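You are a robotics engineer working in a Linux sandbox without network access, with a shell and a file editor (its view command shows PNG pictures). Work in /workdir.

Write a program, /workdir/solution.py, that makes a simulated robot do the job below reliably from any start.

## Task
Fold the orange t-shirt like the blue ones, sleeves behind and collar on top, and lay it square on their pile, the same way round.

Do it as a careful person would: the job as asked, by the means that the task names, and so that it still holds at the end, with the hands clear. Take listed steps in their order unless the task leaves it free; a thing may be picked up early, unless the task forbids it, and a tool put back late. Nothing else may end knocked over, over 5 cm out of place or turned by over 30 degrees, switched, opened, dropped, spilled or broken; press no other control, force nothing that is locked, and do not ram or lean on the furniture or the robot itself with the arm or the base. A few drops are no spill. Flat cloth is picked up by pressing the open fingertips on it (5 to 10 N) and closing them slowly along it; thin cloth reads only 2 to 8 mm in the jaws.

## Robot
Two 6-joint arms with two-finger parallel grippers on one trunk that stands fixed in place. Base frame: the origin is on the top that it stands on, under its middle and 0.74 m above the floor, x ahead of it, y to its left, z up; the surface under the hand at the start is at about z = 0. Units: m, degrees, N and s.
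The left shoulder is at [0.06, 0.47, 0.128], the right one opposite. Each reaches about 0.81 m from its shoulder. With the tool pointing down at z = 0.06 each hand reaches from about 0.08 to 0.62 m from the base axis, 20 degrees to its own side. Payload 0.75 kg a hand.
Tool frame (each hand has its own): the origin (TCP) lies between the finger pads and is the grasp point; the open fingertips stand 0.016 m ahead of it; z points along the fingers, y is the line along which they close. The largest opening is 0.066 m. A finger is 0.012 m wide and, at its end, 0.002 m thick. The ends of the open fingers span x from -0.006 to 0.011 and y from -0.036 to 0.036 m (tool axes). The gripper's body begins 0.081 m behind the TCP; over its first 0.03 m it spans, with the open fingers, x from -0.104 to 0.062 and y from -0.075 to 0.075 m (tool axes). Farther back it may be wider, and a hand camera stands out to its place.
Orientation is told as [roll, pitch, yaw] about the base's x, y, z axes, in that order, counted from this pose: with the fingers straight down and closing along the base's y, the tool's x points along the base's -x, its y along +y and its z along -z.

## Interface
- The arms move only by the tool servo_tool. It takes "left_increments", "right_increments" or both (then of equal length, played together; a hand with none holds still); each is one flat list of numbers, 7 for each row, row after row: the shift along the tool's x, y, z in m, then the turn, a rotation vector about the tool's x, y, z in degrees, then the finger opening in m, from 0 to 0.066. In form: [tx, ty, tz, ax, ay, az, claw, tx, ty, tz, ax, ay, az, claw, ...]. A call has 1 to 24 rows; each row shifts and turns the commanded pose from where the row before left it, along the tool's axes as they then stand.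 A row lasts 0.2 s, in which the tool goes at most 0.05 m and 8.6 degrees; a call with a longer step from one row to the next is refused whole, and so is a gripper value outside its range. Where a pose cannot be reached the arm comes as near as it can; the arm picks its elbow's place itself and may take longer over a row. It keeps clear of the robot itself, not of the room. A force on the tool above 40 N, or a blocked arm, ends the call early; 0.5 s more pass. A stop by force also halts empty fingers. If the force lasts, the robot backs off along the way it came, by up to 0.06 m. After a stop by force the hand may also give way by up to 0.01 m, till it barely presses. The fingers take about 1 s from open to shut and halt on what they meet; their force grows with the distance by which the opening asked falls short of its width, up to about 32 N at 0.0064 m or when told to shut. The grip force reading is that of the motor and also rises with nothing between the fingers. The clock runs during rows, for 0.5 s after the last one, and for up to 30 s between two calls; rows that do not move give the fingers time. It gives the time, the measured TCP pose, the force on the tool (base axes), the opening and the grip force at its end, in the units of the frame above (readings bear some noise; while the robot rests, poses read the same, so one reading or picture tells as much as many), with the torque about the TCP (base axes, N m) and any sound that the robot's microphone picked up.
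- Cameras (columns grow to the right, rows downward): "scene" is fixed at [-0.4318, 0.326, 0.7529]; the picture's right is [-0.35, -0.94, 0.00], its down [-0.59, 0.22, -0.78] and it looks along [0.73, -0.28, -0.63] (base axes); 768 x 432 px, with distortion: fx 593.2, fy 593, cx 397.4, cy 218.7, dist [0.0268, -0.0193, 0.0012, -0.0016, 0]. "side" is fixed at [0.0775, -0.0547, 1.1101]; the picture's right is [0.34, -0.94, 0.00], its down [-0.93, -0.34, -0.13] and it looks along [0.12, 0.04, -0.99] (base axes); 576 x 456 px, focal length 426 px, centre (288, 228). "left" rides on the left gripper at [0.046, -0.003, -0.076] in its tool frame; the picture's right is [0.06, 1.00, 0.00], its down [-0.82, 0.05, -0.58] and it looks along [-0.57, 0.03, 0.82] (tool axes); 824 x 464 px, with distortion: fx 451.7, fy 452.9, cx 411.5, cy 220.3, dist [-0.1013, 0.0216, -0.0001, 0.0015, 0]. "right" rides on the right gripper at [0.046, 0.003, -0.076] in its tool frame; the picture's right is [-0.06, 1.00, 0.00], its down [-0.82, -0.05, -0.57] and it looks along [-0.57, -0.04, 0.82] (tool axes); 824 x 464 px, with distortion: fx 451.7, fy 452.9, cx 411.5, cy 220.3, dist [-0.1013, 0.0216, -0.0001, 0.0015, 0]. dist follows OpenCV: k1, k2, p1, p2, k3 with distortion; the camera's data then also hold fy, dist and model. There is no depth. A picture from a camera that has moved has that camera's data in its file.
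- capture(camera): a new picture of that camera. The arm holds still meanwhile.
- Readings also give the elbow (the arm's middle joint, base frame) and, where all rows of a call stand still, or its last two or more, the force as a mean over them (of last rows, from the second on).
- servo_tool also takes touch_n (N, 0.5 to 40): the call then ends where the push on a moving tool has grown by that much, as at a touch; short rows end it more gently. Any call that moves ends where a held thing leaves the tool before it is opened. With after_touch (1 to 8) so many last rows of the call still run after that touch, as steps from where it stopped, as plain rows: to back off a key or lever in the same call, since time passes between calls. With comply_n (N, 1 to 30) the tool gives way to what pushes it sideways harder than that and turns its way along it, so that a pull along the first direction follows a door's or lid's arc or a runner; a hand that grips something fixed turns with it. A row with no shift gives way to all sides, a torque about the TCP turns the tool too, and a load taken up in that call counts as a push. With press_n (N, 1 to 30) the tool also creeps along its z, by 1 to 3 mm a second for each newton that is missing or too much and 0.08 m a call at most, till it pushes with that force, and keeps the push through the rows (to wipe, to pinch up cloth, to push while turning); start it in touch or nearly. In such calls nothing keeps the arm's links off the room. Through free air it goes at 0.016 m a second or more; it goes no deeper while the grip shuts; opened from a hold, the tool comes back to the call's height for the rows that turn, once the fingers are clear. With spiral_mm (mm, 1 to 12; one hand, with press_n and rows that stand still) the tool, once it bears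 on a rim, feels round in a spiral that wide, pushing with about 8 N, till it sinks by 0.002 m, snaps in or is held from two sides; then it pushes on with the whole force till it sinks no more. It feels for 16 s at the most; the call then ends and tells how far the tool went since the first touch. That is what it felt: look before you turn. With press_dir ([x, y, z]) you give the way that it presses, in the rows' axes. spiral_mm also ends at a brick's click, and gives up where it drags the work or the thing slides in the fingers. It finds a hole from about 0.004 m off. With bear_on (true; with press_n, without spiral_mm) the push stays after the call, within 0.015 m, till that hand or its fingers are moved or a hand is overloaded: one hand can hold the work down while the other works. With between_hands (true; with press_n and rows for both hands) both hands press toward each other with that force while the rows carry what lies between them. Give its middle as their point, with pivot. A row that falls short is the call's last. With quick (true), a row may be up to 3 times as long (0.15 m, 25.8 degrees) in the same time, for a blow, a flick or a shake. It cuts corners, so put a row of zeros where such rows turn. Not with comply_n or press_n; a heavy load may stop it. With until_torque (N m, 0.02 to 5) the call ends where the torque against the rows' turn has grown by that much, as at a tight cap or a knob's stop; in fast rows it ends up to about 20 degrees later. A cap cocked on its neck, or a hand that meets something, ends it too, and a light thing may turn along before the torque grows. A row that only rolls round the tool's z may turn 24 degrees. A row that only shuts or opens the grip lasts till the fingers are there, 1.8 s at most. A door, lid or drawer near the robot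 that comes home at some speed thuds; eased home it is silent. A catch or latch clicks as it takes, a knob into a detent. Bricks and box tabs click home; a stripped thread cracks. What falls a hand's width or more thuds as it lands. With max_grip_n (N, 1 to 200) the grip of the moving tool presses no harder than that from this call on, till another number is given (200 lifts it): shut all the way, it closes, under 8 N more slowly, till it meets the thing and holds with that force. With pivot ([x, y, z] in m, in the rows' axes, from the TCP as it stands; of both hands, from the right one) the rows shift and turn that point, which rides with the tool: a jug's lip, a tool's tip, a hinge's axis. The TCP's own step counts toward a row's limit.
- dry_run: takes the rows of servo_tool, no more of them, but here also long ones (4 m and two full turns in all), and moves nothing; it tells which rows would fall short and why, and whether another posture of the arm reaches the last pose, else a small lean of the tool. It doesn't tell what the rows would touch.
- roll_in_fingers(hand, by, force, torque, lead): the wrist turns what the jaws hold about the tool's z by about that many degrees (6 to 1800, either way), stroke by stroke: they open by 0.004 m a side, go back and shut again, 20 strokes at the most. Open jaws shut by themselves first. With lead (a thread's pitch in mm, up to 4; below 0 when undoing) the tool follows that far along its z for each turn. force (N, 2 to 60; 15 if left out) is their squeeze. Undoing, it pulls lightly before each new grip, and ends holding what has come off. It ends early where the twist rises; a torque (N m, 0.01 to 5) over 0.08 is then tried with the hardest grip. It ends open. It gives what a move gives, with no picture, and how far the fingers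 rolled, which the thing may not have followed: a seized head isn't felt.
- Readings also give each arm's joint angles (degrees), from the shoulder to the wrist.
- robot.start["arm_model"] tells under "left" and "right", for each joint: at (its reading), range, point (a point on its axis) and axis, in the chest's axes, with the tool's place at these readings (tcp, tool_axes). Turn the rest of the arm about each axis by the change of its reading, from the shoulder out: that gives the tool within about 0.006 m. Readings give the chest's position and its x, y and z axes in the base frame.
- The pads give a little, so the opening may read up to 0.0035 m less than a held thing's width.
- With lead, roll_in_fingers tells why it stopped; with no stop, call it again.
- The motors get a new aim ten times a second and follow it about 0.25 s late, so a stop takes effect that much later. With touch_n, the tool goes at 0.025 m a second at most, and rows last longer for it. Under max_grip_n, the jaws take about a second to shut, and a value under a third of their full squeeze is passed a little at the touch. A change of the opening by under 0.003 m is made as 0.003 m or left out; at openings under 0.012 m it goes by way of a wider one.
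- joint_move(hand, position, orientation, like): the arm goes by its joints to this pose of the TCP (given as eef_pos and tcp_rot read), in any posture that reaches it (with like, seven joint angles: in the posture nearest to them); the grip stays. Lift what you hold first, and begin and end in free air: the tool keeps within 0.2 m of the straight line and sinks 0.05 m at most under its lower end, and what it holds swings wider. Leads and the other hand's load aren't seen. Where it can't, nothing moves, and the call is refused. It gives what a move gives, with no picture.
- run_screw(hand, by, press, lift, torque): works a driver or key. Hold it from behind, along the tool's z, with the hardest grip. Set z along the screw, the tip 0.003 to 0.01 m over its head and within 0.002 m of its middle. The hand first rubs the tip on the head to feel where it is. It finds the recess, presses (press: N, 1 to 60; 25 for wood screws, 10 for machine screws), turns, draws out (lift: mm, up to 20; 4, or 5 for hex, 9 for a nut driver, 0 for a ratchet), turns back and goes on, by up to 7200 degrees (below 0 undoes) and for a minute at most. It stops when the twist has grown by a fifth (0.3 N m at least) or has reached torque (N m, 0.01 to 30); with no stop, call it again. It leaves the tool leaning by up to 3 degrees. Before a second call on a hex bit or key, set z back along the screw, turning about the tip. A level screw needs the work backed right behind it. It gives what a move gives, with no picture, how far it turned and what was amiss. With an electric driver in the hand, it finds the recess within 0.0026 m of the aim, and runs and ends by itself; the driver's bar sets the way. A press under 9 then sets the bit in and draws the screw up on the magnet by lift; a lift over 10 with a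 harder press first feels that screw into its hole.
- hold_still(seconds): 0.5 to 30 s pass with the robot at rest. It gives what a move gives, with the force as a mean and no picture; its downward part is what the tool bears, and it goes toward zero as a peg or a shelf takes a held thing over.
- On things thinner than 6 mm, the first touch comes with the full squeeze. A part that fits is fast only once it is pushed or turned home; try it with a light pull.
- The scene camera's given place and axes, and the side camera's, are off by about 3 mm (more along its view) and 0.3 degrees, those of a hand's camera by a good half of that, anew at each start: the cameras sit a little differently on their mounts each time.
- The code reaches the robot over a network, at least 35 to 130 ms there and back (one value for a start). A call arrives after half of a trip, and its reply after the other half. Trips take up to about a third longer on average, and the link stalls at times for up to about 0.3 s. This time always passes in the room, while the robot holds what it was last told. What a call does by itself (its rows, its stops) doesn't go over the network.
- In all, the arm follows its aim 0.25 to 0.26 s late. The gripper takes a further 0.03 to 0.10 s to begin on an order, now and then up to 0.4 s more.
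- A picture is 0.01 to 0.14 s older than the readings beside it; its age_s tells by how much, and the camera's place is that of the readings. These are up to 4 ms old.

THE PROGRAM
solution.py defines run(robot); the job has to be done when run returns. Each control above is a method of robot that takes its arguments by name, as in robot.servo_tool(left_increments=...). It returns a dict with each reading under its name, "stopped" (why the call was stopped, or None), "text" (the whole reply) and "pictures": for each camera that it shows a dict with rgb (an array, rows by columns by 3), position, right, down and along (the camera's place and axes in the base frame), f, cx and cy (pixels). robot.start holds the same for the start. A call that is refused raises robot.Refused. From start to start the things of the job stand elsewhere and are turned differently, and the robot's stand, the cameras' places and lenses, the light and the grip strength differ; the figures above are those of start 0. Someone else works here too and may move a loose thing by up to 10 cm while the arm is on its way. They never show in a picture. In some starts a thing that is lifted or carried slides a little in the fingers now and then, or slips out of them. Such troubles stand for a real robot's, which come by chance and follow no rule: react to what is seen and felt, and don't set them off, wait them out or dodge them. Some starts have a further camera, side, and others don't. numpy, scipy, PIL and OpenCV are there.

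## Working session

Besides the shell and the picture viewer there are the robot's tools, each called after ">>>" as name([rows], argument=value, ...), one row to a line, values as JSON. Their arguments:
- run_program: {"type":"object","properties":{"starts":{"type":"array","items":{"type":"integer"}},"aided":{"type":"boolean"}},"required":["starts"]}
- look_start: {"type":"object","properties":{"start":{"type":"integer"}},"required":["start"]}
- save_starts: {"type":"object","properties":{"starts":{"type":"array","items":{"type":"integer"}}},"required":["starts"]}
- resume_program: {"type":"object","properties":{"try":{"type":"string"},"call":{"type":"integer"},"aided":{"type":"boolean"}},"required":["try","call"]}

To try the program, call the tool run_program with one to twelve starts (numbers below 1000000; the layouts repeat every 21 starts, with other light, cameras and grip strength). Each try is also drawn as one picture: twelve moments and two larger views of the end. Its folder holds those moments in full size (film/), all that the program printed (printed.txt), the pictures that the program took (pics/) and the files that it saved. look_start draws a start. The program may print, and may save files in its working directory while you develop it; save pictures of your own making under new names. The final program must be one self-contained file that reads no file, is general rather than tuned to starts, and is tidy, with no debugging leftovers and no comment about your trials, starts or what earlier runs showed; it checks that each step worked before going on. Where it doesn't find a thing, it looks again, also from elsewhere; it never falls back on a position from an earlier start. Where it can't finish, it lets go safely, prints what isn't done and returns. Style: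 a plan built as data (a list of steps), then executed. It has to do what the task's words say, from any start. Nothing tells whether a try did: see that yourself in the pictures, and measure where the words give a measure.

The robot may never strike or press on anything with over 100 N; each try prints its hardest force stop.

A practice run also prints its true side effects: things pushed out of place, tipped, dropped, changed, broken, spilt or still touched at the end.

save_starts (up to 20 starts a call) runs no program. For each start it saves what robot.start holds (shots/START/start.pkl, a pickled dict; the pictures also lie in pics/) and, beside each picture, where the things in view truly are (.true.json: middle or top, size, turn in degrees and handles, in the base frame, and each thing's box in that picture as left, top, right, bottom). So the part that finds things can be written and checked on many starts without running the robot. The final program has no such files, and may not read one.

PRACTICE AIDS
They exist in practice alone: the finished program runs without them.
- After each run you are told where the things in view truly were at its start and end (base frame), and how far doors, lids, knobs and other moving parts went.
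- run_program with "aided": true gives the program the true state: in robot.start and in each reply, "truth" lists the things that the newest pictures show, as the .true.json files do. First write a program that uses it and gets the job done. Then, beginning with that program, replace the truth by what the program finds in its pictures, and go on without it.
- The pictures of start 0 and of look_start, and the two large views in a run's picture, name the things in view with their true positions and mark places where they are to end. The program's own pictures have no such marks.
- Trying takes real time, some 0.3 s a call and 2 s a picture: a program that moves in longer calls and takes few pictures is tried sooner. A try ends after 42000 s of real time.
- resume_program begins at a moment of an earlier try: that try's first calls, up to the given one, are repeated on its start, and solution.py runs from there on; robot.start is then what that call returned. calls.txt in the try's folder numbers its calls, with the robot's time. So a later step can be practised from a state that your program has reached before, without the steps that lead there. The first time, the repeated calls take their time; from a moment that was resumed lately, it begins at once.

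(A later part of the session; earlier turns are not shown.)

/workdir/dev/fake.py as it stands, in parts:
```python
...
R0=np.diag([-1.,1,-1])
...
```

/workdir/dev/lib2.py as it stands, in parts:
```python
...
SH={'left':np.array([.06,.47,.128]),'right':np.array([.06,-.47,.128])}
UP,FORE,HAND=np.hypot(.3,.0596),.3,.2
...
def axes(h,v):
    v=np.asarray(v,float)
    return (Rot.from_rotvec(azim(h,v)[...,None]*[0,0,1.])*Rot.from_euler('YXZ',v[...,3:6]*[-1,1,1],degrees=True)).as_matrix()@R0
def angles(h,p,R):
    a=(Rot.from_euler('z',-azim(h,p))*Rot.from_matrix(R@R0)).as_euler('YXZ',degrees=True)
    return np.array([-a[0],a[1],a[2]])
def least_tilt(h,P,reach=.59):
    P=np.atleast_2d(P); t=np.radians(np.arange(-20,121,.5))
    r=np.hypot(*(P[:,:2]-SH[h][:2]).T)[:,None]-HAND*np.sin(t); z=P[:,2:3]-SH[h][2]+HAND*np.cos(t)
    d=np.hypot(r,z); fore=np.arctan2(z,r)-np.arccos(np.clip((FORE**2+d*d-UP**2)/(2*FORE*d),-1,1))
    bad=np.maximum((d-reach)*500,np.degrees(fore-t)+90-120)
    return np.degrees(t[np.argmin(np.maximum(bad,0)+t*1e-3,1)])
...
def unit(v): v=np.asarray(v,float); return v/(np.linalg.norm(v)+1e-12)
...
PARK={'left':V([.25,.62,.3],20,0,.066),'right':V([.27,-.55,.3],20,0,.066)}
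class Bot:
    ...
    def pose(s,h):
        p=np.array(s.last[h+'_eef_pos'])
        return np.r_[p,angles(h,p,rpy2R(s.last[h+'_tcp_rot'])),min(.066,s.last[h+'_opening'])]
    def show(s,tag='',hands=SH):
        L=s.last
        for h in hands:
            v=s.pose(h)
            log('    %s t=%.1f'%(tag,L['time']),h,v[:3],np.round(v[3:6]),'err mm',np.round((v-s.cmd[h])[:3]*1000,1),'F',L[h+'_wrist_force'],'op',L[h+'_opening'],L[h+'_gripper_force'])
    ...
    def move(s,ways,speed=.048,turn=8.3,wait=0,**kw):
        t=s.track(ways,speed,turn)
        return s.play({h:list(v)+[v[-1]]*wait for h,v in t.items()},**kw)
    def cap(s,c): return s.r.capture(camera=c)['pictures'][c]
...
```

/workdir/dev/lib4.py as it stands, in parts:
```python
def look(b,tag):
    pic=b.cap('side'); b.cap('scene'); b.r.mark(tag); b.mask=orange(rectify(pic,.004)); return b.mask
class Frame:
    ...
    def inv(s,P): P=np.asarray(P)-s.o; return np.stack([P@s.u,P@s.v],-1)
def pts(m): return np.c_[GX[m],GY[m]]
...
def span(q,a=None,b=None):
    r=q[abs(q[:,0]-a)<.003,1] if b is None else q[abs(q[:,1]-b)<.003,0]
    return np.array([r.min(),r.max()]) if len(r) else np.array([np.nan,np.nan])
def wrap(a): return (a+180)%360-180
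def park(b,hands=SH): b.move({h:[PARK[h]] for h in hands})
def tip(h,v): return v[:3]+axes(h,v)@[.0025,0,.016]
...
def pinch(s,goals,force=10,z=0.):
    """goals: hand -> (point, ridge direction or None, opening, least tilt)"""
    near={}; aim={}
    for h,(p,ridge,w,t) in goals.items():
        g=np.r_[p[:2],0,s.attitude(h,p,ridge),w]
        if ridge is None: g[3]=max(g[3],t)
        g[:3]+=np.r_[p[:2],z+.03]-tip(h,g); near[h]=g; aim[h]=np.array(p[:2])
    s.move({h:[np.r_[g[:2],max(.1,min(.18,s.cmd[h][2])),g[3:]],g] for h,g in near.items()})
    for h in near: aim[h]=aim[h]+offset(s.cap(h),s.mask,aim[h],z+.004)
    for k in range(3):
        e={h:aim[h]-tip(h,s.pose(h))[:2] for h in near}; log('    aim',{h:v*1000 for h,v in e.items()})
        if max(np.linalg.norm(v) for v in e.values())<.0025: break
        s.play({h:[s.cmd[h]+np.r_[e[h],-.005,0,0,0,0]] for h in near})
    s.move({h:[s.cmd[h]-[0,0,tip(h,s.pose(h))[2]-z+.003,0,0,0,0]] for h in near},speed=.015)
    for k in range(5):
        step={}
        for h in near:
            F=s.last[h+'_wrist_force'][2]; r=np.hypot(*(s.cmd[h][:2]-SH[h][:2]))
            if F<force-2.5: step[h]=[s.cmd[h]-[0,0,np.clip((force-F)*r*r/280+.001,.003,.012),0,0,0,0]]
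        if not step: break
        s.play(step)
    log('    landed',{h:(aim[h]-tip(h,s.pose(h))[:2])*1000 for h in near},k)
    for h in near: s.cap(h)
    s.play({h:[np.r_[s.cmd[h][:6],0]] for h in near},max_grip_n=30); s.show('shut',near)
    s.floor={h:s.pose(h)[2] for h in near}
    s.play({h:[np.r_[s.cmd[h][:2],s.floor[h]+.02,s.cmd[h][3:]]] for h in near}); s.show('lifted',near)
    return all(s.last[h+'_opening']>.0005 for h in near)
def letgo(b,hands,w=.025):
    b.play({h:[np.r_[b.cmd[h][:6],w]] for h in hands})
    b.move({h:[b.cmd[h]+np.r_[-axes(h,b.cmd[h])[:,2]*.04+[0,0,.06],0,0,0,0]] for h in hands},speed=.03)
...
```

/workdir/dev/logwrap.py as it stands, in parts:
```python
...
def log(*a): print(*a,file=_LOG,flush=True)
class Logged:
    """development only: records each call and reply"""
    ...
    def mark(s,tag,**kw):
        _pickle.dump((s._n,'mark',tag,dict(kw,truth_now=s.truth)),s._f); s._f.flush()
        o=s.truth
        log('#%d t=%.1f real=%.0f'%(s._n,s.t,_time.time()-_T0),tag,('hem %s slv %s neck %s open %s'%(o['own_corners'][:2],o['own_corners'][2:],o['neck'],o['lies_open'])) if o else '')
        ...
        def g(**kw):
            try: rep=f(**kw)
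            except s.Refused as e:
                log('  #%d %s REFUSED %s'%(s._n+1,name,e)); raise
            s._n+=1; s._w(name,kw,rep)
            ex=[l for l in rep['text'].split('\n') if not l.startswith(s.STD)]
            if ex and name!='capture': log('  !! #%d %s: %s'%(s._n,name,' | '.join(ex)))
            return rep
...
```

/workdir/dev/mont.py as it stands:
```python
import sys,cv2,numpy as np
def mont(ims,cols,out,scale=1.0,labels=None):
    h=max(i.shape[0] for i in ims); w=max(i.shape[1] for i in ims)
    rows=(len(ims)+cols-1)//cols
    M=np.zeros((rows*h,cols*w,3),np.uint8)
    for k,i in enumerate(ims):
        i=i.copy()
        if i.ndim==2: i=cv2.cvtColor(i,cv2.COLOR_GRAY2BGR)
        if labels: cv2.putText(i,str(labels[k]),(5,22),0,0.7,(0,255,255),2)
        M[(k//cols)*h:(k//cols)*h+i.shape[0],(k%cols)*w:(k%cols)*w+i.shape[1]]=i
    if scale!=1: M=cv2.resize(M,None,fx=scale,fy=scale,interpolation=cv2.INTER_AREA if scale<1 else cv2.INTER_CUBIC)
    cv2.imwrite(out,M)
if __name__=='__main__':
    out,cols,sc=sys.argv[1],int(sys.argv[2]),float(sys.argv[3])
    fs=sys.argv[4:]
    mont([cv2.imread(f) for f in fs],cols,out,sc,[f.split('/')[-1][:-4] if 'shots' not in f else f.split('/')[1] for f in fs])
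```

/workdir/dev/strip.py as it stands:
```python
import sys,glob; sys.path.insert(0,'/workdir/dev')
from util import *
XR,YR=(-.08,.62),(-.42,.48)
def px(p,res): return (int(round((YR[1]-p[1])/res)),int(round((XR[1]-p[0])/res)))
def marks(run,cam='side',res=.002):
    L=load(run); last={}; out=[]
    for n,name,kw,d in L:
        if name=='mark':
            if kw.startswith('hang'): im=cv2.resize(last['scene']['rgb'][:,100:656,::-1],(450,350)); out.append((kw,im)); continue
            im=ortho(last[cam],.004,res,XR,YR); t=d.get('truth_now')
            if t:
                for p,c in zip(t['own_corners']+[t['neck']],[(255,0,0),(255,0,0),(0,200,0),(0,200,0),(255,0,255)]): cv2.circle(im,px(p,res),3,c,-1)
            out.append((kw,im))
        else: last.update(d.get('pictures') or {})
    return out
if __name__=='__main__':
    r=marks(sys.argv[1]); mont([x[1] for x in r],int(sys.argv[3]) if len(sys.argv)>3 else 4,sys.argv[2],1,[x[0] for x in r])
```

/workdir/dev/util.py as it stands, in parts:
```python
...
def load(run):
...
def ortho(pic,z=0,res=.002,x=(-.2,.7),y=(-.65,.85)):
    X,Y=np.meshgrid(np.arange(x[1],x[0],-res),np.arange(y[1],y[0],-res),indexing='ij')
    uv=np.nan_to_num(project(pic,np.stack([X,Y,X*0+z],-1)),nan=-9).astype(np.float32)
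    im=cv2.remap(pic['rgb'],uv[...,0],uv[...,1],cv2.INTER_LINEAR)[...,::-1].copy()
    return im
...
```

View /workdir/view/a.png

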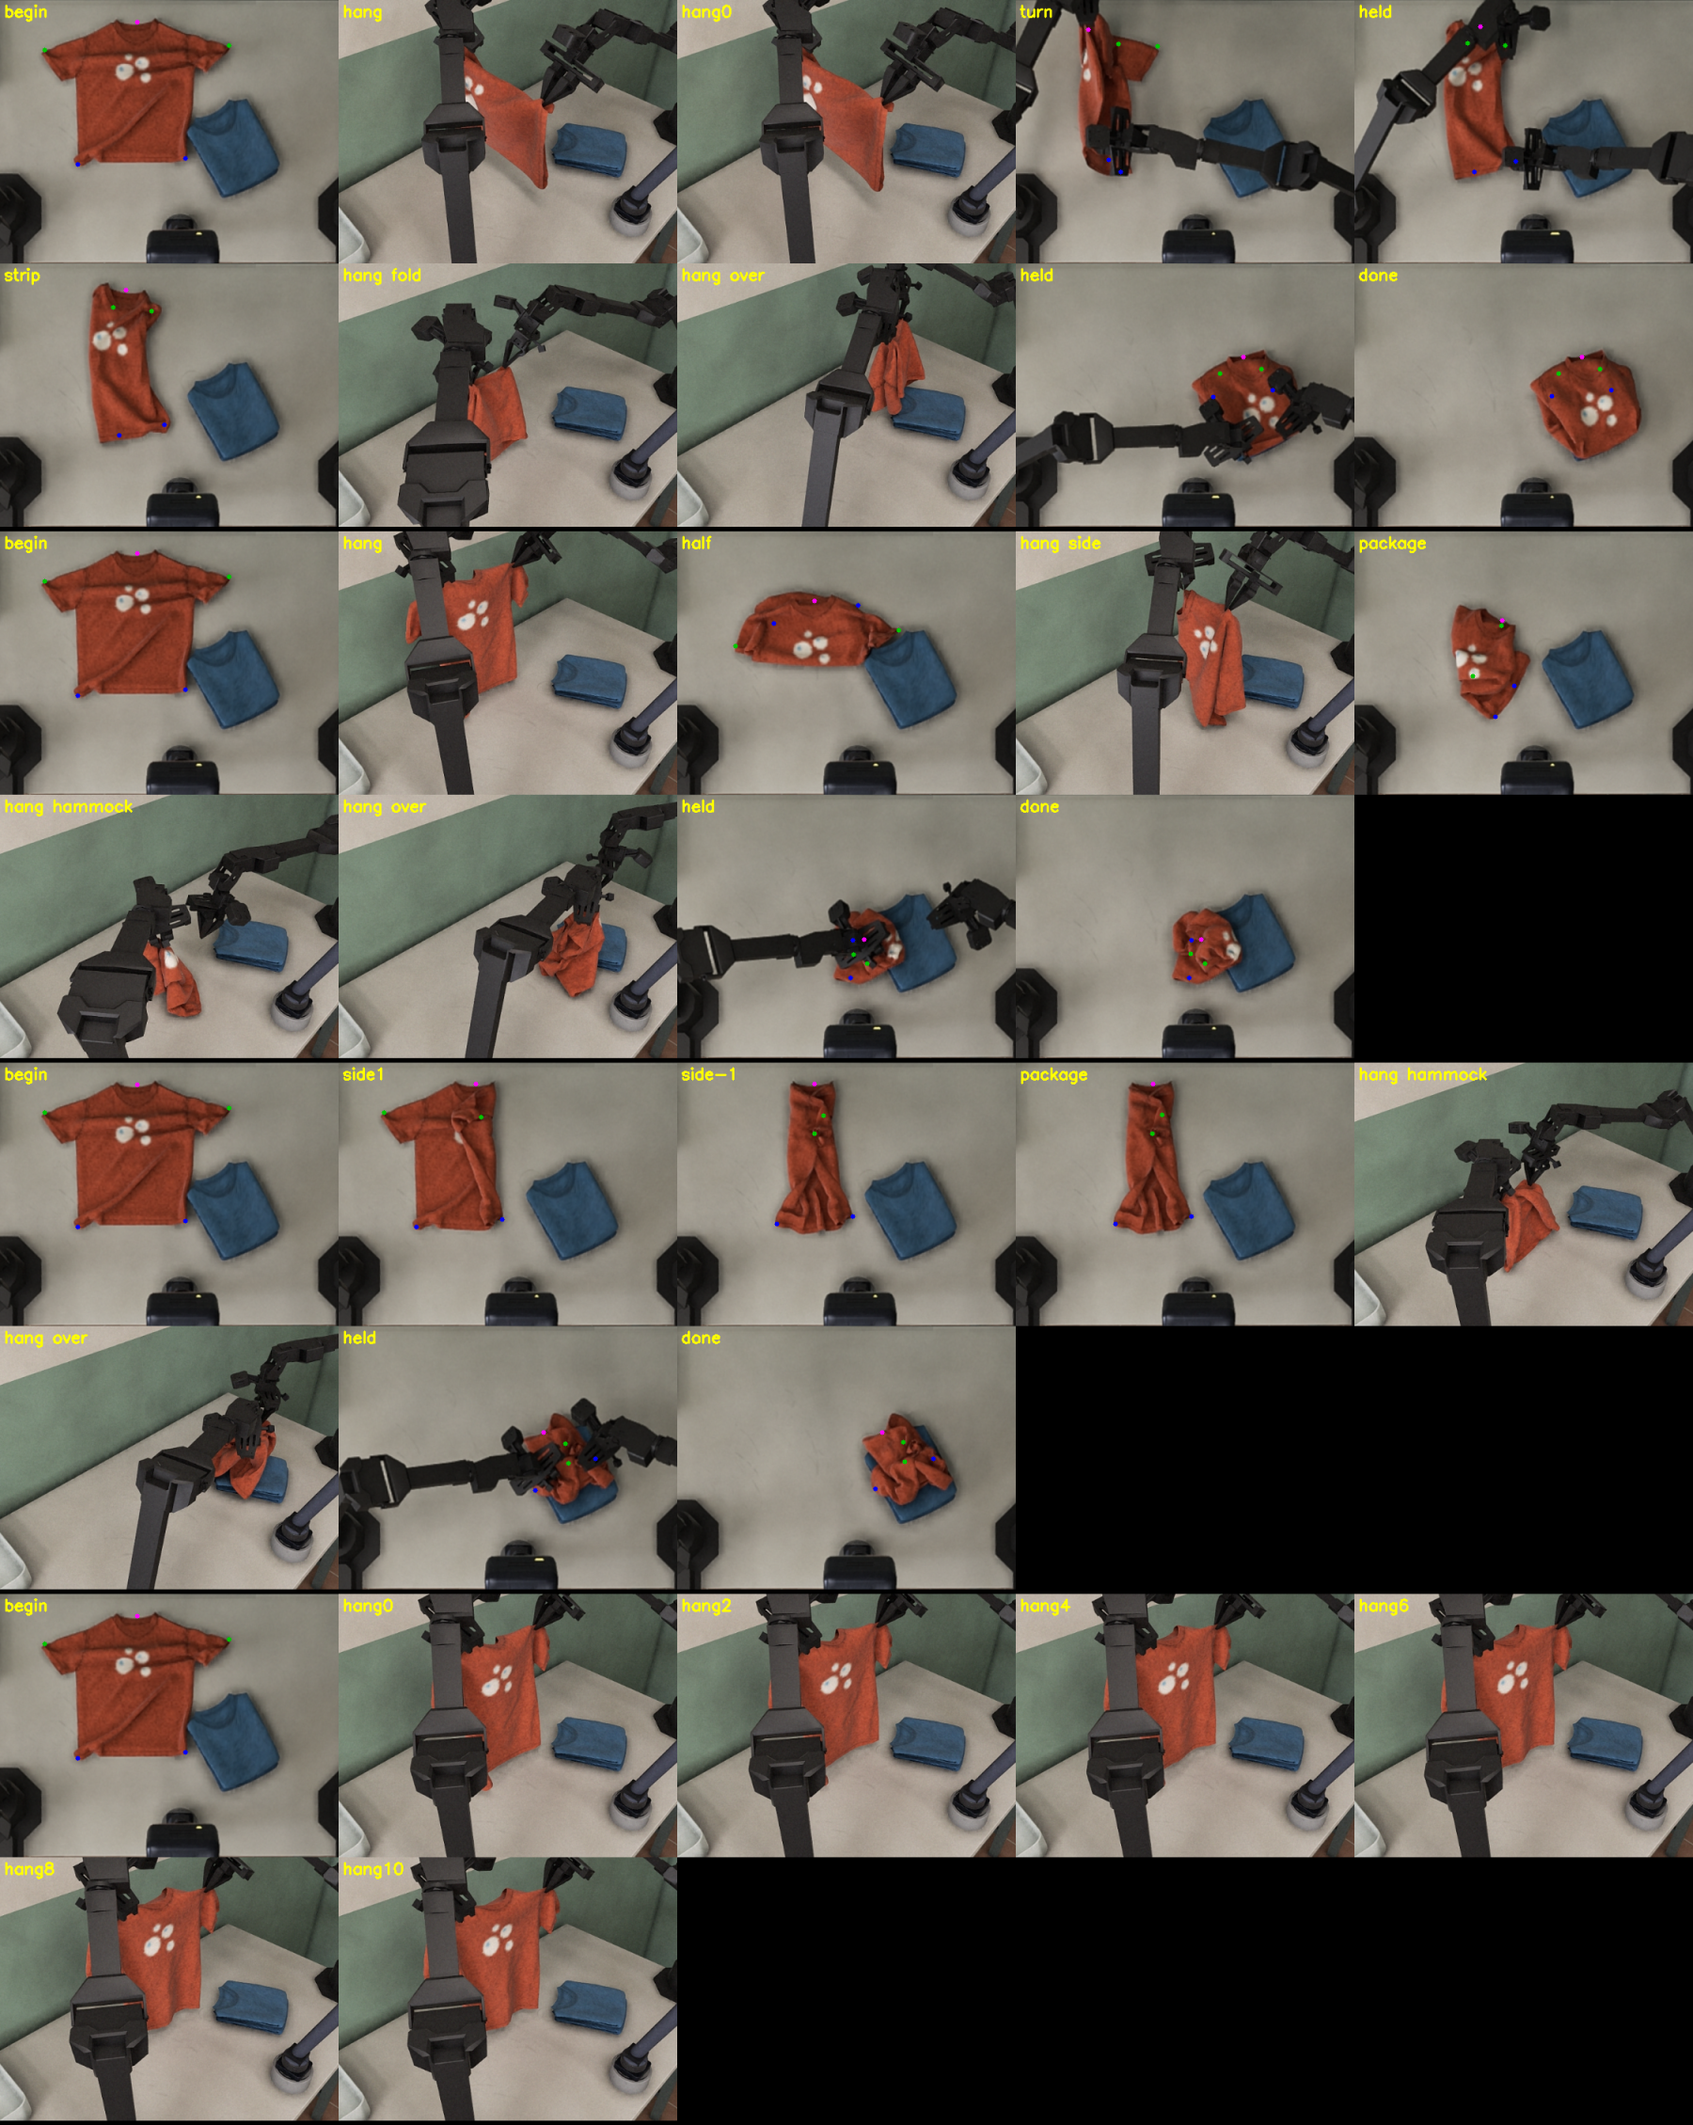

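```bash
cd /workdir
cat > dev/lib5.py <<'E'
class Hold:
    """both hands on one line of the cloth; poses are given for the fingertips"""
    def __init__(s,b,F,extra=.015):
        s.b=b; s.extra=extra; T={h:tip(h,b.pose(h))[:2] for h in SH}; s.F=Frame((T['left']+T['right'])/2,F.u)
        s.rel={h:s.F.inv(T[h]) for h in SH}; s.R={h:axes(h,b.cmd[h]) for h in SH}; s.spin={h:b.cmd[h][5] for h in SH}; s.fix={h:np.zeros(3) for h in SH}
        s.D=np.linalg.norm(T['left']-T['right'])
    def spot(s,G,h): return G(*(s.rel[h]*(1+s.extra/s.D)))
    def at(s,G,z,axis=None,roll=(0,0)):
        out={}
        for h,r in zip(SH,roll):
            R=Rot.from_euler('z',G.ang-s.F.ang,degrees=True).as_matrix()@s.R[h]
            if r: R=Rot.from_rotvec(np.r_[axis,0]*r,degrees=True).as_matrix()@R
            q=np.r_[s.spot(G,h),z]+s.fix[h]; v=np.r_[q,angles(h,q,R),0]; v[5]=s.spin[h]+wrap(v[5]-s.spin[h])
            for k in range(4):
                v[:3]+=q-tip(h,v); v[3]=max(v[3],least_tilt(h,v[:3],.597)[0])
            d=v[:3]-axes(h,v)[:,2]*HAND-SH[h]; over=np.linalg.norm(d)-.6
            if over>0: v[:2]-=unit(d[:2])*over; log('    short',h,round(over,3))
            out[h]=v
        return out
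    def go(s,ways,**kw): return s.b.move({h:[w[h] for w in ways] for h in SH},**kw)
    def trim(s):
        for h in SH: s.fix[h]=tip(h,s.b.cmd[h])-tip(h,s.b.pose(h))
        log('    trim',s.fix)
def shift(F,a=0,b=0): return Frame(F(a,b),F.u)
def snap(b,tag): b.show(tag); b.cap('scene'); b.r.mark('hang '+tag)
def hem_frame(m,u):
    """origin in the middle of the straight end that lies against u"""
    P=pts(m); F=Frame(P.mean(0),u)
    for k in range(3):
        q=F.inv(P); B=np.arange(-.09,.091,.01); c=np.polyfit(B,[span(q,b=x)[0] for x in B],1); F=Frame(F(c[1],0),F.u-c[0]*F.v)
        q=F.inv(P); F=shift(F,0,np.median([span(q,a=a).mean() for a in np.arange(.02,.06,.01)]))
    q=F.inv(P); log('frame',F.o,F.ang,'width',np.array([span(q,a=a) for a in np.arange(.03,.25,.04)]).T,'len',np.array([span(q,b=x)[1] for x in(-.09,-.055,0,.055,.09)]))
    return F,q
def halve(b,m,u,G,low=.195):
    F,q=hem_frame(m,u); e=span(q,a=low)
    pinch(b,{'left':(F(low,e[1]-.018),F.v,.034,0),'right':(F(low,e[0]+.018),F.v,.034,0)})
    H=Hold(b,F,.02)
    H.go([H.at(H.F,.12),H.at(shift(G,.24),.25)],wait=1); snap(b,'half')
    H.go([H.at(shift(G,.235),.2),H.at(shift(G,.07),.06,G.v,(-20,-20)),H.at(shift(G,.016),.016,G.v,(-40,-40))],speed=.035); snap(b,'half laid')
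    letgo(b,SH,.02); park(b); return look(b,'half')
def zlay(b,H,T,W,tipl,top=.042,turn=-.06,end=.075,tag=''):
    """T: frame of the held line's middle on the pile's middle line"""
    s=W+tipl-.018; edge=W+.15-.018; b0=-.036+(s-edge)
    H.go([H.at(shift(T,0,b0),top+s+.03)],wait=2); H.trim(); snap(b,'over'+tag)
    H.go([H.at(shift(T,0,b0-.005),top+s),H.at(shift(T,0,-.048),top+edge)],speed=.025); snap(b,'edge'+tag)
    H.go([H.at(shift(T,0,turn),top+edge-.05)],speed=.02); snap(b,'turn'+tag)
    H.go([H.at(shift(T,0,turn+.03),top+edge-.1),H.at(shift(T,0,end-.03),top+.06,T.u,(-35,-15)),H.at(shift(T,0,end),top+.022,T.u,(-50,-30))],speed=.025); snap(b,'laid'+tag)
    letgo(b,SH,.02); park(b); return look(b,'done'+tag)
E
cat > dev/e15.py <<'E'
def run(robot):
    robot=Logged(robot); robot.pile={'centre':[.232,-.139,.03],'yaw':-62.}; b=Bot(robot); b.cmd={h:PARK[h].copy() for h in SH}
    m=look(b,'begin'); G=Frame((.247,.075),55)
    m=halve(b,m,(1,0),G)
    F,q=hem_frame(m,G.u); L=span(q,b=.06)[1]; W=.093; a0,a1=.024,L-.05
    tipl=-q[:,1].min(); log('L',L,'tip',tipl)
    b.lean={'left':12,'right':-28}
    pinch(b,{'left':(F(a1,W),F.u,.036,-12),'right':(F(a0,W),F.u,.036,28)})
    H=Hold(b,F,.012); mid=(a0+a1)/2
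    H.go([H.at(shift(H.F,0,-.06),.2),H.at(shift(H.F,0,-.12),.42)],wait=1); snap(b,'side')
    T=Frame(robot.pile['centre'],robot.pile['yaw']+90)
    m=zlay(b,H,shift(T,mid-L/2),W,min(max(tipl,.22),.25))
E
python3 - <<'E'
import re
s=open('/workdir/dev/lib4.py').read()
s=s.replace("""        if ridge is None: g[3]=max(g[3],t)
""","""        if ridge is None: g[3]=max(g[3],t)
        elif t:
            y=np.degrees(np.arctan2(ridge[1],ridge[0])); R=axes(h,g); now=np.degrees(np.arcsin(R[:2,2]@ridge))
            if t<0 or now<t: g[3:6]=angles(h,p,Rot.from_euler('ZY',[y,-t],degrees=True).as_matrix()@R0)
""")
open('/workdir/dev/lib4.py','w').write(s)
E
cat dev/logwrap.py dev/lib2.py dev/lib4.py dev/lib5.py dev/e15.py > solution.py && python3 dev/fake.py runs/007_start7 81; cut -c1-200 /tmp/999_start0/log.txt | grep -v aim | tail -50
```

```text
    half t=150.4 right [0.486 0.173 0.253] [101.  -0.  89.] err mm [-3.3  1.2  5.4] F [0, 0, 0] op 0.003 30
#13 t=150.4 real=0 hang half hem [[0.185, 0.273, 0.007], [0.199, -0.011, 0.008]] slv [[0.499, -0.128, 0.009], [0.489, 0.362, 0.005]] neck [0.562, 0.116, 0.002] open 0.82
  !! #14 servo_tool: 
    half laid t=153.7 left [0.14  0.165 0.035] [-19.  31.  47.] err mm [ 4.2 -3.   5.4] F [0, 0, 0] op 0.003 30
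    half laid t=153.7 right [ 0.363 -0.004  0.032] [41. -1. 89.] err mm [-1.2  2.2  3.4] F [0, 0, 0] op 0.003 30
#15 t=153.7 real=0 hang half laid hem [[0.185, 0.273, 0.007], [0.199, -0.011, 0.008]] slv [[0.499, -0.128, 0.009], [0.489, 0.362, 0.005]] neck [0.562, 0.116, 0.002] open 0.82
  !! #16 servo_tool: 
  !! #17 servo_tool: 
  !! #18 servo_tool: 
#20 t=160.6 real=0 half hem [[0.185, 0.273, 0.007], [0.199, -0.011, 0.008]] slv [[0.499, -0.128, 0.009], [0.489, 0.362, 0.005]] neck [0.562, 0.116, 0.002] open 0.82
frame [ 0.353 -0.03 ] 80.46539285150216 width [[-0.171 -0.178 -0.187 -0.185 -0.17  -0.175]
 [ 0.171  0.176  0.182  0.191  0.196  0.196]] len [0.368 0.412 0.358 0.302 0.294]
L 0.3006718930874515 tip 0.19585060729607956
  !! #21 servo_tool: 
    offset [0. 1.] agree 0.99
    offset [-1.  6.] agree 0.95
  !! #24 servo_tool: 
  !! #25 servo_tool: 
    landed {'left': array([-0.634,  0.259]), 'right': array([-0.256, -0.21 ])} 0
  !! #28 servo_tool: 
    shut t=167.6 left [0.304 0.239 0.012] [  8.  -9. 125.] err mm [ 4.3 -2.6  7.6] F [0, 0, 12.0] op 0.003 30
    shut t=167.6 right [0.264 0.01  0.012] [28.  6. 12.] err mm [-1.1  2.1  2.7] F [0, 0, 12.0] op 0.003 30
  !! #29 servo_tool: 
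    lifted t=168.3 left [0.304 0.239 0.04 ] [  8.  -9. 125.] err mm [ 3.9 -2.4  7.6] F [0, 0, 0] op 0.003 30
    lifted t=168.3 right [0.264 0.009 0.035] [28.  6. 12.] err mm [-1.3  1.9  2.7] F [0, 0, 0] op 0.003 30
  !! #30 servo_tool: 
    side t=171.0 left [0.416 0.228 0.443] [ 29. -10. 117.] err mm [-2.5  0.4  9.5] F [0, 0, 0] op 0.003 30
    side t=171.0 right [ 0.373 -0.021  0.436] [50. 11. 23.] err mm [-4.3 -0.1  3.4] F [0, 0, 0] op 0.003 30
#31 t=171.0 real=0 hang side hem [[0.185, 0.273, 0.007], [0.199, -0.011, 0.008]] slv [[0.499, -0.128, 0.009], [0.489, 0.362, 0.005]] neck [0.562, 0.116, 0.002] open 0.82
  !! #32 servo_tool: 
    trim {'left': array([ 0.   ,  0.   , -0.009]), 'right': array([ 0.003,  0.   , -0.   ])}
    over t=173.7 left [ 0.308 -0.049  0.387] [ 45. -11.  94.] err mm [-0.7 -0.3  9.4] F [0, 0, 0] op 0.003 30
    over t=173.7 right [ 0.093 -0.172  0.383] [ 17. -23. -51.] err mm [-3.6 -0.5  0.3] F [0, 0, 0] op 0.003 30
#33 t=173.7 real=0 hang over hem [[0.185, 0.273, 0.007], [0.199, -0.011, 0.008]] slv [[0.499, -0.128, 0.009], [0.489, 0.362, 0.005]] neck [0.562, 0.116, 0.002] open 0.82
  !! #34 servo_tool: 
    edge t=175.6 left [ 0.349 -0.122  0.278] [ 47. -11.  93.] err mm [ 1.3 -0.8 10.5] F [0, 0, 0] op 0.003 30
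    edge t=175.6 right [ 0.136 -0.243  0.282] [ 22. -19. -39.] err mm [-2.6  0.2  0.2] F [0, 0, 0] op 0.003 30
#35 t=175.6 real=0 hang edge hem [[0.185, 0.273, 0.007], [0.199, -0.011, 0.008]] slv [[0.499, -0.128, 0.009], [0.489, 0.362, 0.005]] neck [0.562, 0.116, 0.002] open 0.82
  !! #36 servo_tool: 
    turn t=176.9 left [ 0.356 -0.133  0.229] [ 43. -11.  93.] err mm [ 2.2 -1.1 10.7] F [0, 0, 0] op 0.003 30
    turn t=176.9 right [ 0.142 -0.254  0.232] [ 23. -18. -37.] err mm [-2.2  0.5  0.2] F [0, 0, 0] op 0.003 30
#37 t=176.9 real=0 hang turn hem [[0.185, 0.273, 0.007], [0.199, -0.011, 0.008]] slv [[0.499, -0.128, 0.009], [0.489, 0.362, 0.005]] neck [0.562, 0.116, 0.002] open 0.82
  !! #38 servo_tool: 
    laid t=179.4 left [ 0.293 -0.014  0.073] [51. -9. 92.] err mm [ 4.2 -2.3  8.9] F [0, 0, 0] op 0.003 30
    laid t=179.4 right [ 0.075 -0.127  0.077] [ -9. -40. -54.] err mm [-1.3  1.3  0.4] F [0, 0, 0] op 0.003 30
#39 t=179.4 real=1 hang laid hem [[0.185, 0.273, 0.007], [0.199, -0.011, 0.008]] slv [[0.499, -0.128, 0.009], [0.489, 0.362, 0.005]] neck [0.562, 0.116, 0.002] open 0.82
  !! #40 servo_tool: 
  !! #41 servo_tool: 
  !! #42 servo_tool: 
#44 t=185.1 real=1 done hem [[0.185, 0.273, 0.007], [0.199, -0.011, 0.008]] slv [[0.499, -0.128, 0.009], [0.489, 0.362, 0.005]] neck [0.562, 0.116, 0.002] open 0.82
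```

```bash
cd /workdir && sed -i 's/H.at(shift(G,.24),.25)\],wait=1/H.at(shift(G,.215),.25)],wait=1/; s/H.at(shift(G,.235),.2),/H.at(shift(G,.21),.195),/; s/T.u,(-35,-15))/T.u,(-35,-5))/; s/T.u,(-50,-30))/T.u,(-50,-10))/' dev/lib5.py && sed -i 's/F.u,.036,28)/F.u,.036,22)/' dev/e15.py && cat dev/logwrap.py dev/lib2.py dev/lib4.py dev/lib5.py dev/e15.py > solution.py && python3 dev/fake.py runs/007_start7 81; cut -c1-200 /tmp/999_start0/log.txt | grep -E "half t|laid t|short"
```

```text
    half t=150.0 left [0.257 0.336 0.272] [ 1.  0. -0.] err mm [-0.2 -1.2  6.2] F [0, 0, 0] op 0.003 30
    half t=150.0 right [0.472 0.153 0.259] [78. -0. 89.] err mm [-3.3  1.1  5.2] F [0, 0, 0] op 0.003 30
    half laid t=152.7 left [0.14  0.165 0.035] [-19.  31.  47.] err mm [ 4.2 -3.   5.4] F [0, 0, 0] op 0.003 30
    half laid t=152.7 right [ 0.363 -0.004  0.032] [41. -1. 89.] err mm [-1.2  2.2  3.4] F [0, 0, 0] op 0.003 30
    laid t=178.4 left [ 0.293 -0.014  0.073] [51. -9. 92.] err mm [ 4.2 -2.3  8.9] F [0, 0, 0] op 0.003 30
    laid t=178.4 right [ 0.079 -0.131  0.08 ] [  4. -24. -55.] err mm [-1.3  1.3  0.4] F [0, 0, 0] op 0.003 30
```

>>> resume_program(try="007_start7", call=81, aided=true)

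```text
start 7: the program ran to its end; ended at 201 s after 47 calls; force stops 0; side effects: none; picture: runs/015_start7/film.png
truly, at the start (base frame, m): orange t-shirt middle [0.158, 0.177, 0.028], its own corners (two of the hem, then the upper outer ends) [[0.121, 0.141, 0.002], [0.133, 0.201, 0.002], [0.092, 0.215, 0.01], [0.183, 0.112, 0.001]], the middle of its top edge [0.214, 0.205, 0.015], 20% lying open; shallow washing basket middle [0.48, 0.65, 0.03], turned -90.0 degrees; folded blue t-shirt middle [0.24, -0.138, 0.031], turned -64.0 degrees; folded blue t-shirt middle [0.237, -0.138, 0.01], turned -66.0 degrees
truly, at the end (base frame, m): orange t-shirt middle [0.219, -0.162, 0.062], its own corners (two of the hem, then the upper outer ends) [[0.298, -0.11, 0.057], [0.2, -0.087, 0.043], [0.23, -0.147, 0.043], [0.226, -0.165, 0.086]], the middle of its top edge [0.319, -0.108, 0.047], 25% lying open; shallow washing basket middle [0.48, 0.65, 0.03], turned -90.0 degrees
```

```bash
cd /workdir; python3 dev/strip.py runs/015_start7 view/a.png && cut -c1-200 runs/015_start7/log.txt | grep -v "aim" | head -120
```

```text
#2 t=138.3 real=2 begin hem [[0.185, 0.273, 0.007], [0.199, -0.011, 0.008]] slv [[0.499, -0.128, 0.009], [0.489, 0.362, 0.005]] neck [0.562, 0.116, 0.002] open 0.82
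frame [0.191 0.129] -0.0806702210148518 width [[-0.143 -0.143 -0.153 -0.159 -0.161 -0.163]
 [ 0.143  0.143  0.145  0.147  0.147  0.201]] len [0.361 0.375 0.363 0.367 0.349]
    offset [ 3. -2.] agree 0.98
    offset [-2.  8.] agree 0.97
    landed {'left': array([-2.678,  3.034]), 'right': array([-4.805, -3.67 ])} 0
    shut t=152.4 left [0.392 0.25  0.018] [  1.   1. -57.] err mm [5.2 1.  7.9] F [-0.5, -0.1, 10.6] op 0.0037 8.4
    shut t=152.4 right [ 0.387 -0.     0.02 ] [-0. -1. 36.] err mm [ 5.9 -3.   3.1] F [-6.5, -12.5, 4.2] op 0.0056 6.0
    lifted t=153.2 left [0.385 0.255 0.03 ] [ -1.   1. -57.] err mm [-1.8  6.  -8.3] F [0.1, 0.9, -6.3] op 0.0037 8.5
    lifted t=153.2 right [ 0.384 -0.003  0.026] [-2. -1. 36.] err mm [  3.   -5.9 -14.2] F [-3.7, -4.9, -3.0] op 0.005 4.5
    half t=157.5 left [0.256 0.332 0.262] [-1.  1. -1.] err mm [-0.1  0.6 -3.7] F [3.4, -1.9, -2.2] op 0.0037 8.9
    half t=157.5 right [0.472 0.16  0.24 ] [79. -0. 91.] err mm [ -3.2   1.9 -12.3] F [-11.8, -16.7, -1.6] op 0.0034 33.2
#14 t=157.5 real=178 hang half hem [[0.233, 0.296, 0.035], [0.501, 0.161, 0.041]] slv [[0.566, 0.177, 0.093], [0.219, 0.324, 0.121]] neck [0.361, 0.273, 0.046] open 0.14
    half laid t=160.5 left [0.141 0.167 0.027] [-20.  31.  46.] err mm [ 5.7  5.2 -2.6] F [2.3, 8.6, 1.7] op 0.0037 9.0
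    half laid t=160.5 right [0.367 0.004 0.033] [41. -1. 91.] err mm [2.7 3.9 4.7] F [6.6, 9.2, 5.1] op 0.0031 32.7
#16 t=160.5 real=222 hang half laid hem [[0.222, 0.277, 0.004], [0.481, 0.117, 0.008]] slv [[0.529, 0.059, 0.004], [0.178, 0.243, 0.001]] neck [0.363, 0.243, 0.006] open 0.48
#21 t=168.3 real=262 half hem [[0.223, 0.277, 0.004], [0.482, 0.117, 0.008]] slv [[0.528, 0.056, 0.004], [0.178, 0.241, 0.001]] neck [0.363, 0.244, 0.006] open 0.48
frame [0.244 0.09 ] 49.751812795709036 width [[-0.178 -0.209 -0.222 -0.238 -0.156    nan]
 [ 0.176  0.187  0.186  0.135  0.067    nan]] len [0.198 0.204 0.196 0.192 0.173]
L 0.19359126740852908 tip 0.2379767578632935
    offset [0. 0.] agree 0.98
    offset [1. 1.] agree 0.94
    landed {'left': array([-2.006,  3.568]), 'right': array([-2.753, -8.449])} 0
    shut t=182.4 left [0.274 0.259 0.02 ] [  3. -11.  95.] err mm [ 8.8 -3.3 11.6] F [-0.9, 2.3, 20.3] op 0.0062 7.8
    shut t=182.4 right [0.181 0.176 0.029] [ 25. -13. -25.] err mm [ 0.4  6.2 17.2] F [0.3, 2.9, 14.1] op 0.0019 32.7
    lifted t=183.2 left [0.264 0.267 0.034] [ -0. -12.  95.] err mm [-0.9  4.6 -6. ] F [0.5, 0.8, -6.4] op 0.005 3.7
    lifted t=183.2 right [0.181 0.165 0.034] [ 21. -13. -26.] err mm [  0.   -4.5 -15.1] F [-3.5, -17.2, -0.6] op 0.0019 33.1
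    side t=185.9 left [0.353 0.196 0.432] [ 22. -11.  93.] err mm [-2.4 -2.  -1.7] F [-9.6, 6.7, -15.4] op 0.0034 32.9
    side t=185.9 right [0.264 0.085 0.408] [ 54.  -9. -16.] err mm [ -2.3   9.8 -23.1] F [1.3, 4.9, -0.8] op 0.0019 33.2
#34 t=185.9 real=492 hang side hem [[0.352, 0.204, 0.338], [0.296, 0.22, 0.141]] slv [[0.376, 0.175, 0.084], [0.323, 0.183, 0.281]] neck [0.393, 0.219, 0.338] open 0.14
    trim {'left': array([ 0.001, -0.001,  0.011]), 'right': array([ 0.001, -0.005,  0.005])}
    over t=188.4 left [ 0.248 -0.064  0.385] [ 45. -11.  98.] err mm [ -0.9   0.2 -10.6] F [-6.6, 14.5, -10.2] op 0.0034 33.0
    over t=188.4 right [ 0.125 -0.137  0.395] [ 16. -20. -47.] err mm [-1.3  5.4 -5.3] F [0.6, 10.0, 9.0] op 0.0019 32.8
#36 t=188.4 real=514 hang over hem [[0.244, -0.073, 0.292], [0.166, -0.042, 0.107]] slv [[0.232, -0.141, 0.049], [0.19, -0.085, 0.242]] neck [0.291, -0.07, 0.291] open 0.15
    edge t=190.6 left [ 0.289 -0.154  0.274] [ 49. -11.  97.] err mm [ -5.3  -0.4 -12.9] F [-9.2, 17.5, -6.9] op 0.0034 33.2
    edge t=190.6 right [ 0.171 -0.234  0.287] [ 21. -16. -33.] err mm [-1.3  2.6 -0.8] F [-1.4, 6.2, 4.3] op 0.0019 33.2
#38 t=190.6 real=533 hang edge hem [[0.29, -0.169, 0.182], [0.202, -0.086, 0.044]] slv [[0.23, -0.147, 0.042], [0.229, -0.175, 0.133]] neck [0.339, -0.171, 0.186] open 0.18
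    turn t=192.0 left [ 0.296 -0.165  0.23 ] [ 46. -11.  97.] err mm [-3.9  0.1 -8.3] F [-3.7, 7.0, 0.5] op 0.0034 33.3
    turn t=192.0 right [ 0.178 -0.247  0.237] [ 21. -15. -30.] err mm [-0.1  0.4 -0.4] F [-0.3, 6.0, 3.4] op 0.0019 33.2
#40 t=192.0 real=553 hang turn hem [[0.3, -0.182, 0.137], [0.203, -0.087, 0.046]] slv [[0.23, -0.147, 0.043], [0.241, -0.191, 0.087]] neck [0.345, -0.181, 0.14] open 0.21
  !! #41 servo_tool: left hand out of reach, approached as far as the arm can: row 10 (row 10: the arm can't take that pose from this posture; short by 0.006 m and 2.0 degrees)
    laid t=194.8 left [ 0.241 -0.045  0.075] [47. -6. 95.] err mm [0. 0. 0.] F [5.6, -11.6, -3.8] op 0.0034 33.4
    laid t=194.8 right [ 0.121 -0.131  0.081] [  8. -27. -47.] err mm [0. 0. 0.] F [2.4, -7.8, 0.7] op 0.0019 32.9
#42 t=194.8 real=608 hang laid hem [[0.295, -0.108, 0.057], [0.2, -0.087, 0.044]] slv [[0.23, -0.147, 0.043], [0.225, -0.161, 0.086]] neck [0.317, -0.106, 0.047] open 0.24
#47 t=200.9 real=644 done hem [[0.298, -0.11, 0.057], [0.2, -0.087, 0.043]] slv [[0.23, -0.147, 0.043], [0.226, -0.165, 0.086]] neck [0.319, -0.108, 0.047] open 0.25
```

View /workdir/view/a.png

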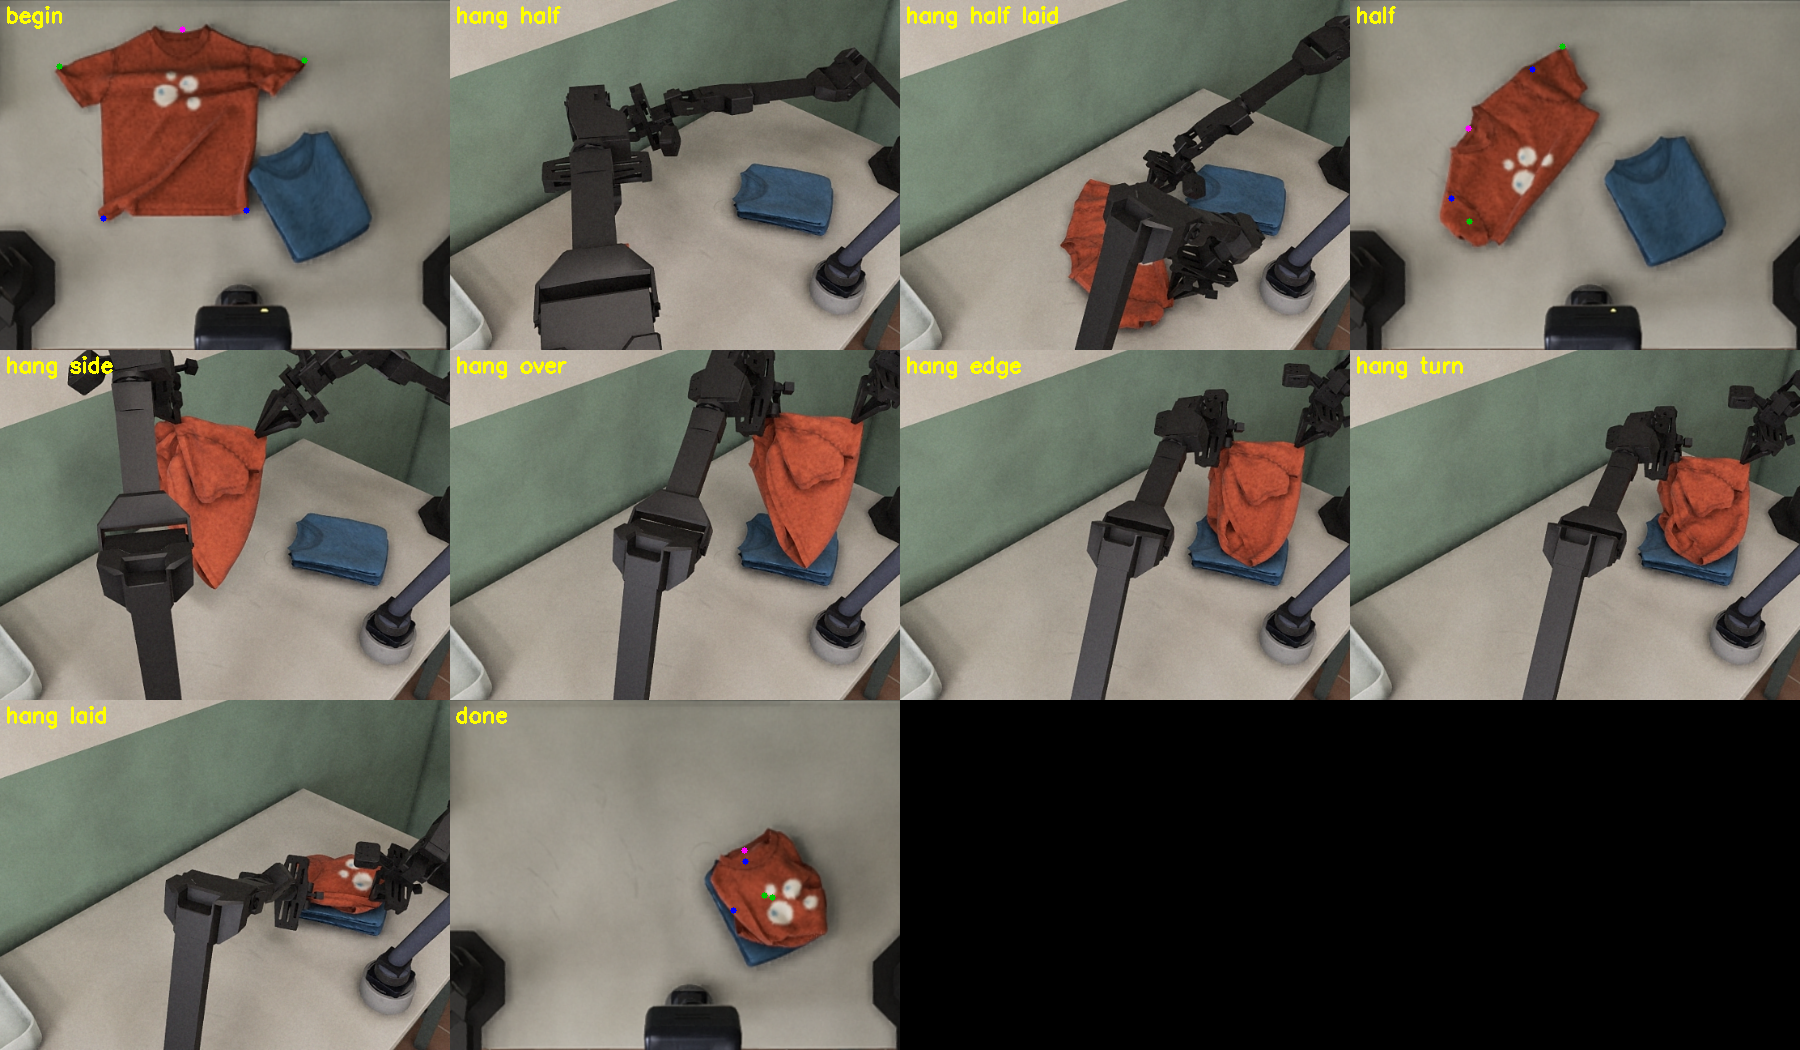

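```bash
cd /workdir && cat dev/util.py; python3 - <<'E'
import sys; sys.path.insert(0,'dev')
from util import *
L=load('runs/015_start7'); last={}; ims=[]
for n,name,kw,d in L:
    if name=='mark':
        if kw in('half','done'):
            z=.004 if kw=='half' else .06
            XR,YR=((.1,.6),(-.1,.4)) if kw=='half' else ((.06,.40),(-.32,.02))
            ims.append(cv2.resize(ortho(last['side'],z,.0007,XR,YR),(560,560)))
        if kw in('hang side','hang edge','hang turn','done'):
            rgb=last['scene']['rgb']; f=rgb.astype(float); m=(f[...,0]-f[...,1])/(f.sum(-1)+30)>.17; ys,xs=np.nonzero(m); cx,cy=int(np.median(xs)),int(np.median(ys)); w=125 if kw!='done' else 90
            y0=min(max(cy-w,0),432-2*w); ims.append(cv2.resize(rgb[y0:y0+2*w,cx-w:cx+w,::-1],(560,560),interpolation=cv2.INTER_CUBIC))
    else: last.update(d.get('pictures') or {})
mont(ims,3,'view/a.png',1,['']*9)
E
```

```text
import pickle,cv2,numpy as np,json,sys
sys.path.insert(0,'/workdir/dev')
from mont import mont
np.set_printoptions(precision=3,suppress=True,linewidth=200)
def load(run):
    out=[]
    with open(run+'/log.pkl','rb') as f:
        while True:
            try: n,name,kw,d=pickle.load(f)
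            except EOFError: break
            if isinstance(d,dict):
                for c,p in (d.get('pictures') or {}).items():
                    p['rgb']=cv2.imdecode(p['rgb'],1)
            out.append((n,name,kw,d))
    return out
def project(pic,P):
    d=np.asarray(P,float)-pic['position']
    z=d@pic['along']; z=np.where(z>1e-3,z,np.nan); x=d@pic['right']/z; y=d@pic['down']/z
    if 'dist' in pic:
        k1,k2,p1,p2,k3=pic['dist']; r=x*x+y*y; g=1+k1*r+k2*r*r+k3*r**3
        g=np.where(r<2,g,np.nan)
        x,y=x*g+2*p1*x*y+p2*(r+2*x*x),y*g+p1*(r+2*y*y)+2*p2*x*y
    return np.stack([x*pic['f']+pic['cx'],y*pic.get('fy',pic['f'])+pic['cy']],-1)
def ortho(pic,z=0,res=.002,x=(-.2,.7),y=(-.65,.85)):
    X,Y=np.meshgrid(np.arange(x[1],x[0],-res),np.arange(y[1],y[0],-res),indexing='ij')
    uv=np.nan_to_num(project(pic,np.stack([X,Y,X*0+z],-1)),nan=-9).astype(np.float32)
    im=cv2.remap(pic['rgb'],uv[...,0],uv[...,1],cv2.INTER_LINEAR)[...,::-1].copy()
    return im
def grid(im,res=.002,x=(-.2,.7),y=(-.65,.85)):
    for a in np.arange(-.2,.9,.1):
        for b in np.arange(-.7,.9,.1):
            cv2.drawMarker(im,(int(round((y[1]-b)/res)),int(round((x[1]-a)/res))),(0,255,255) if abs(a)>1e-6 or abs(b)>1e-6 else (0,0,255),0,5,1)
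    return im
```

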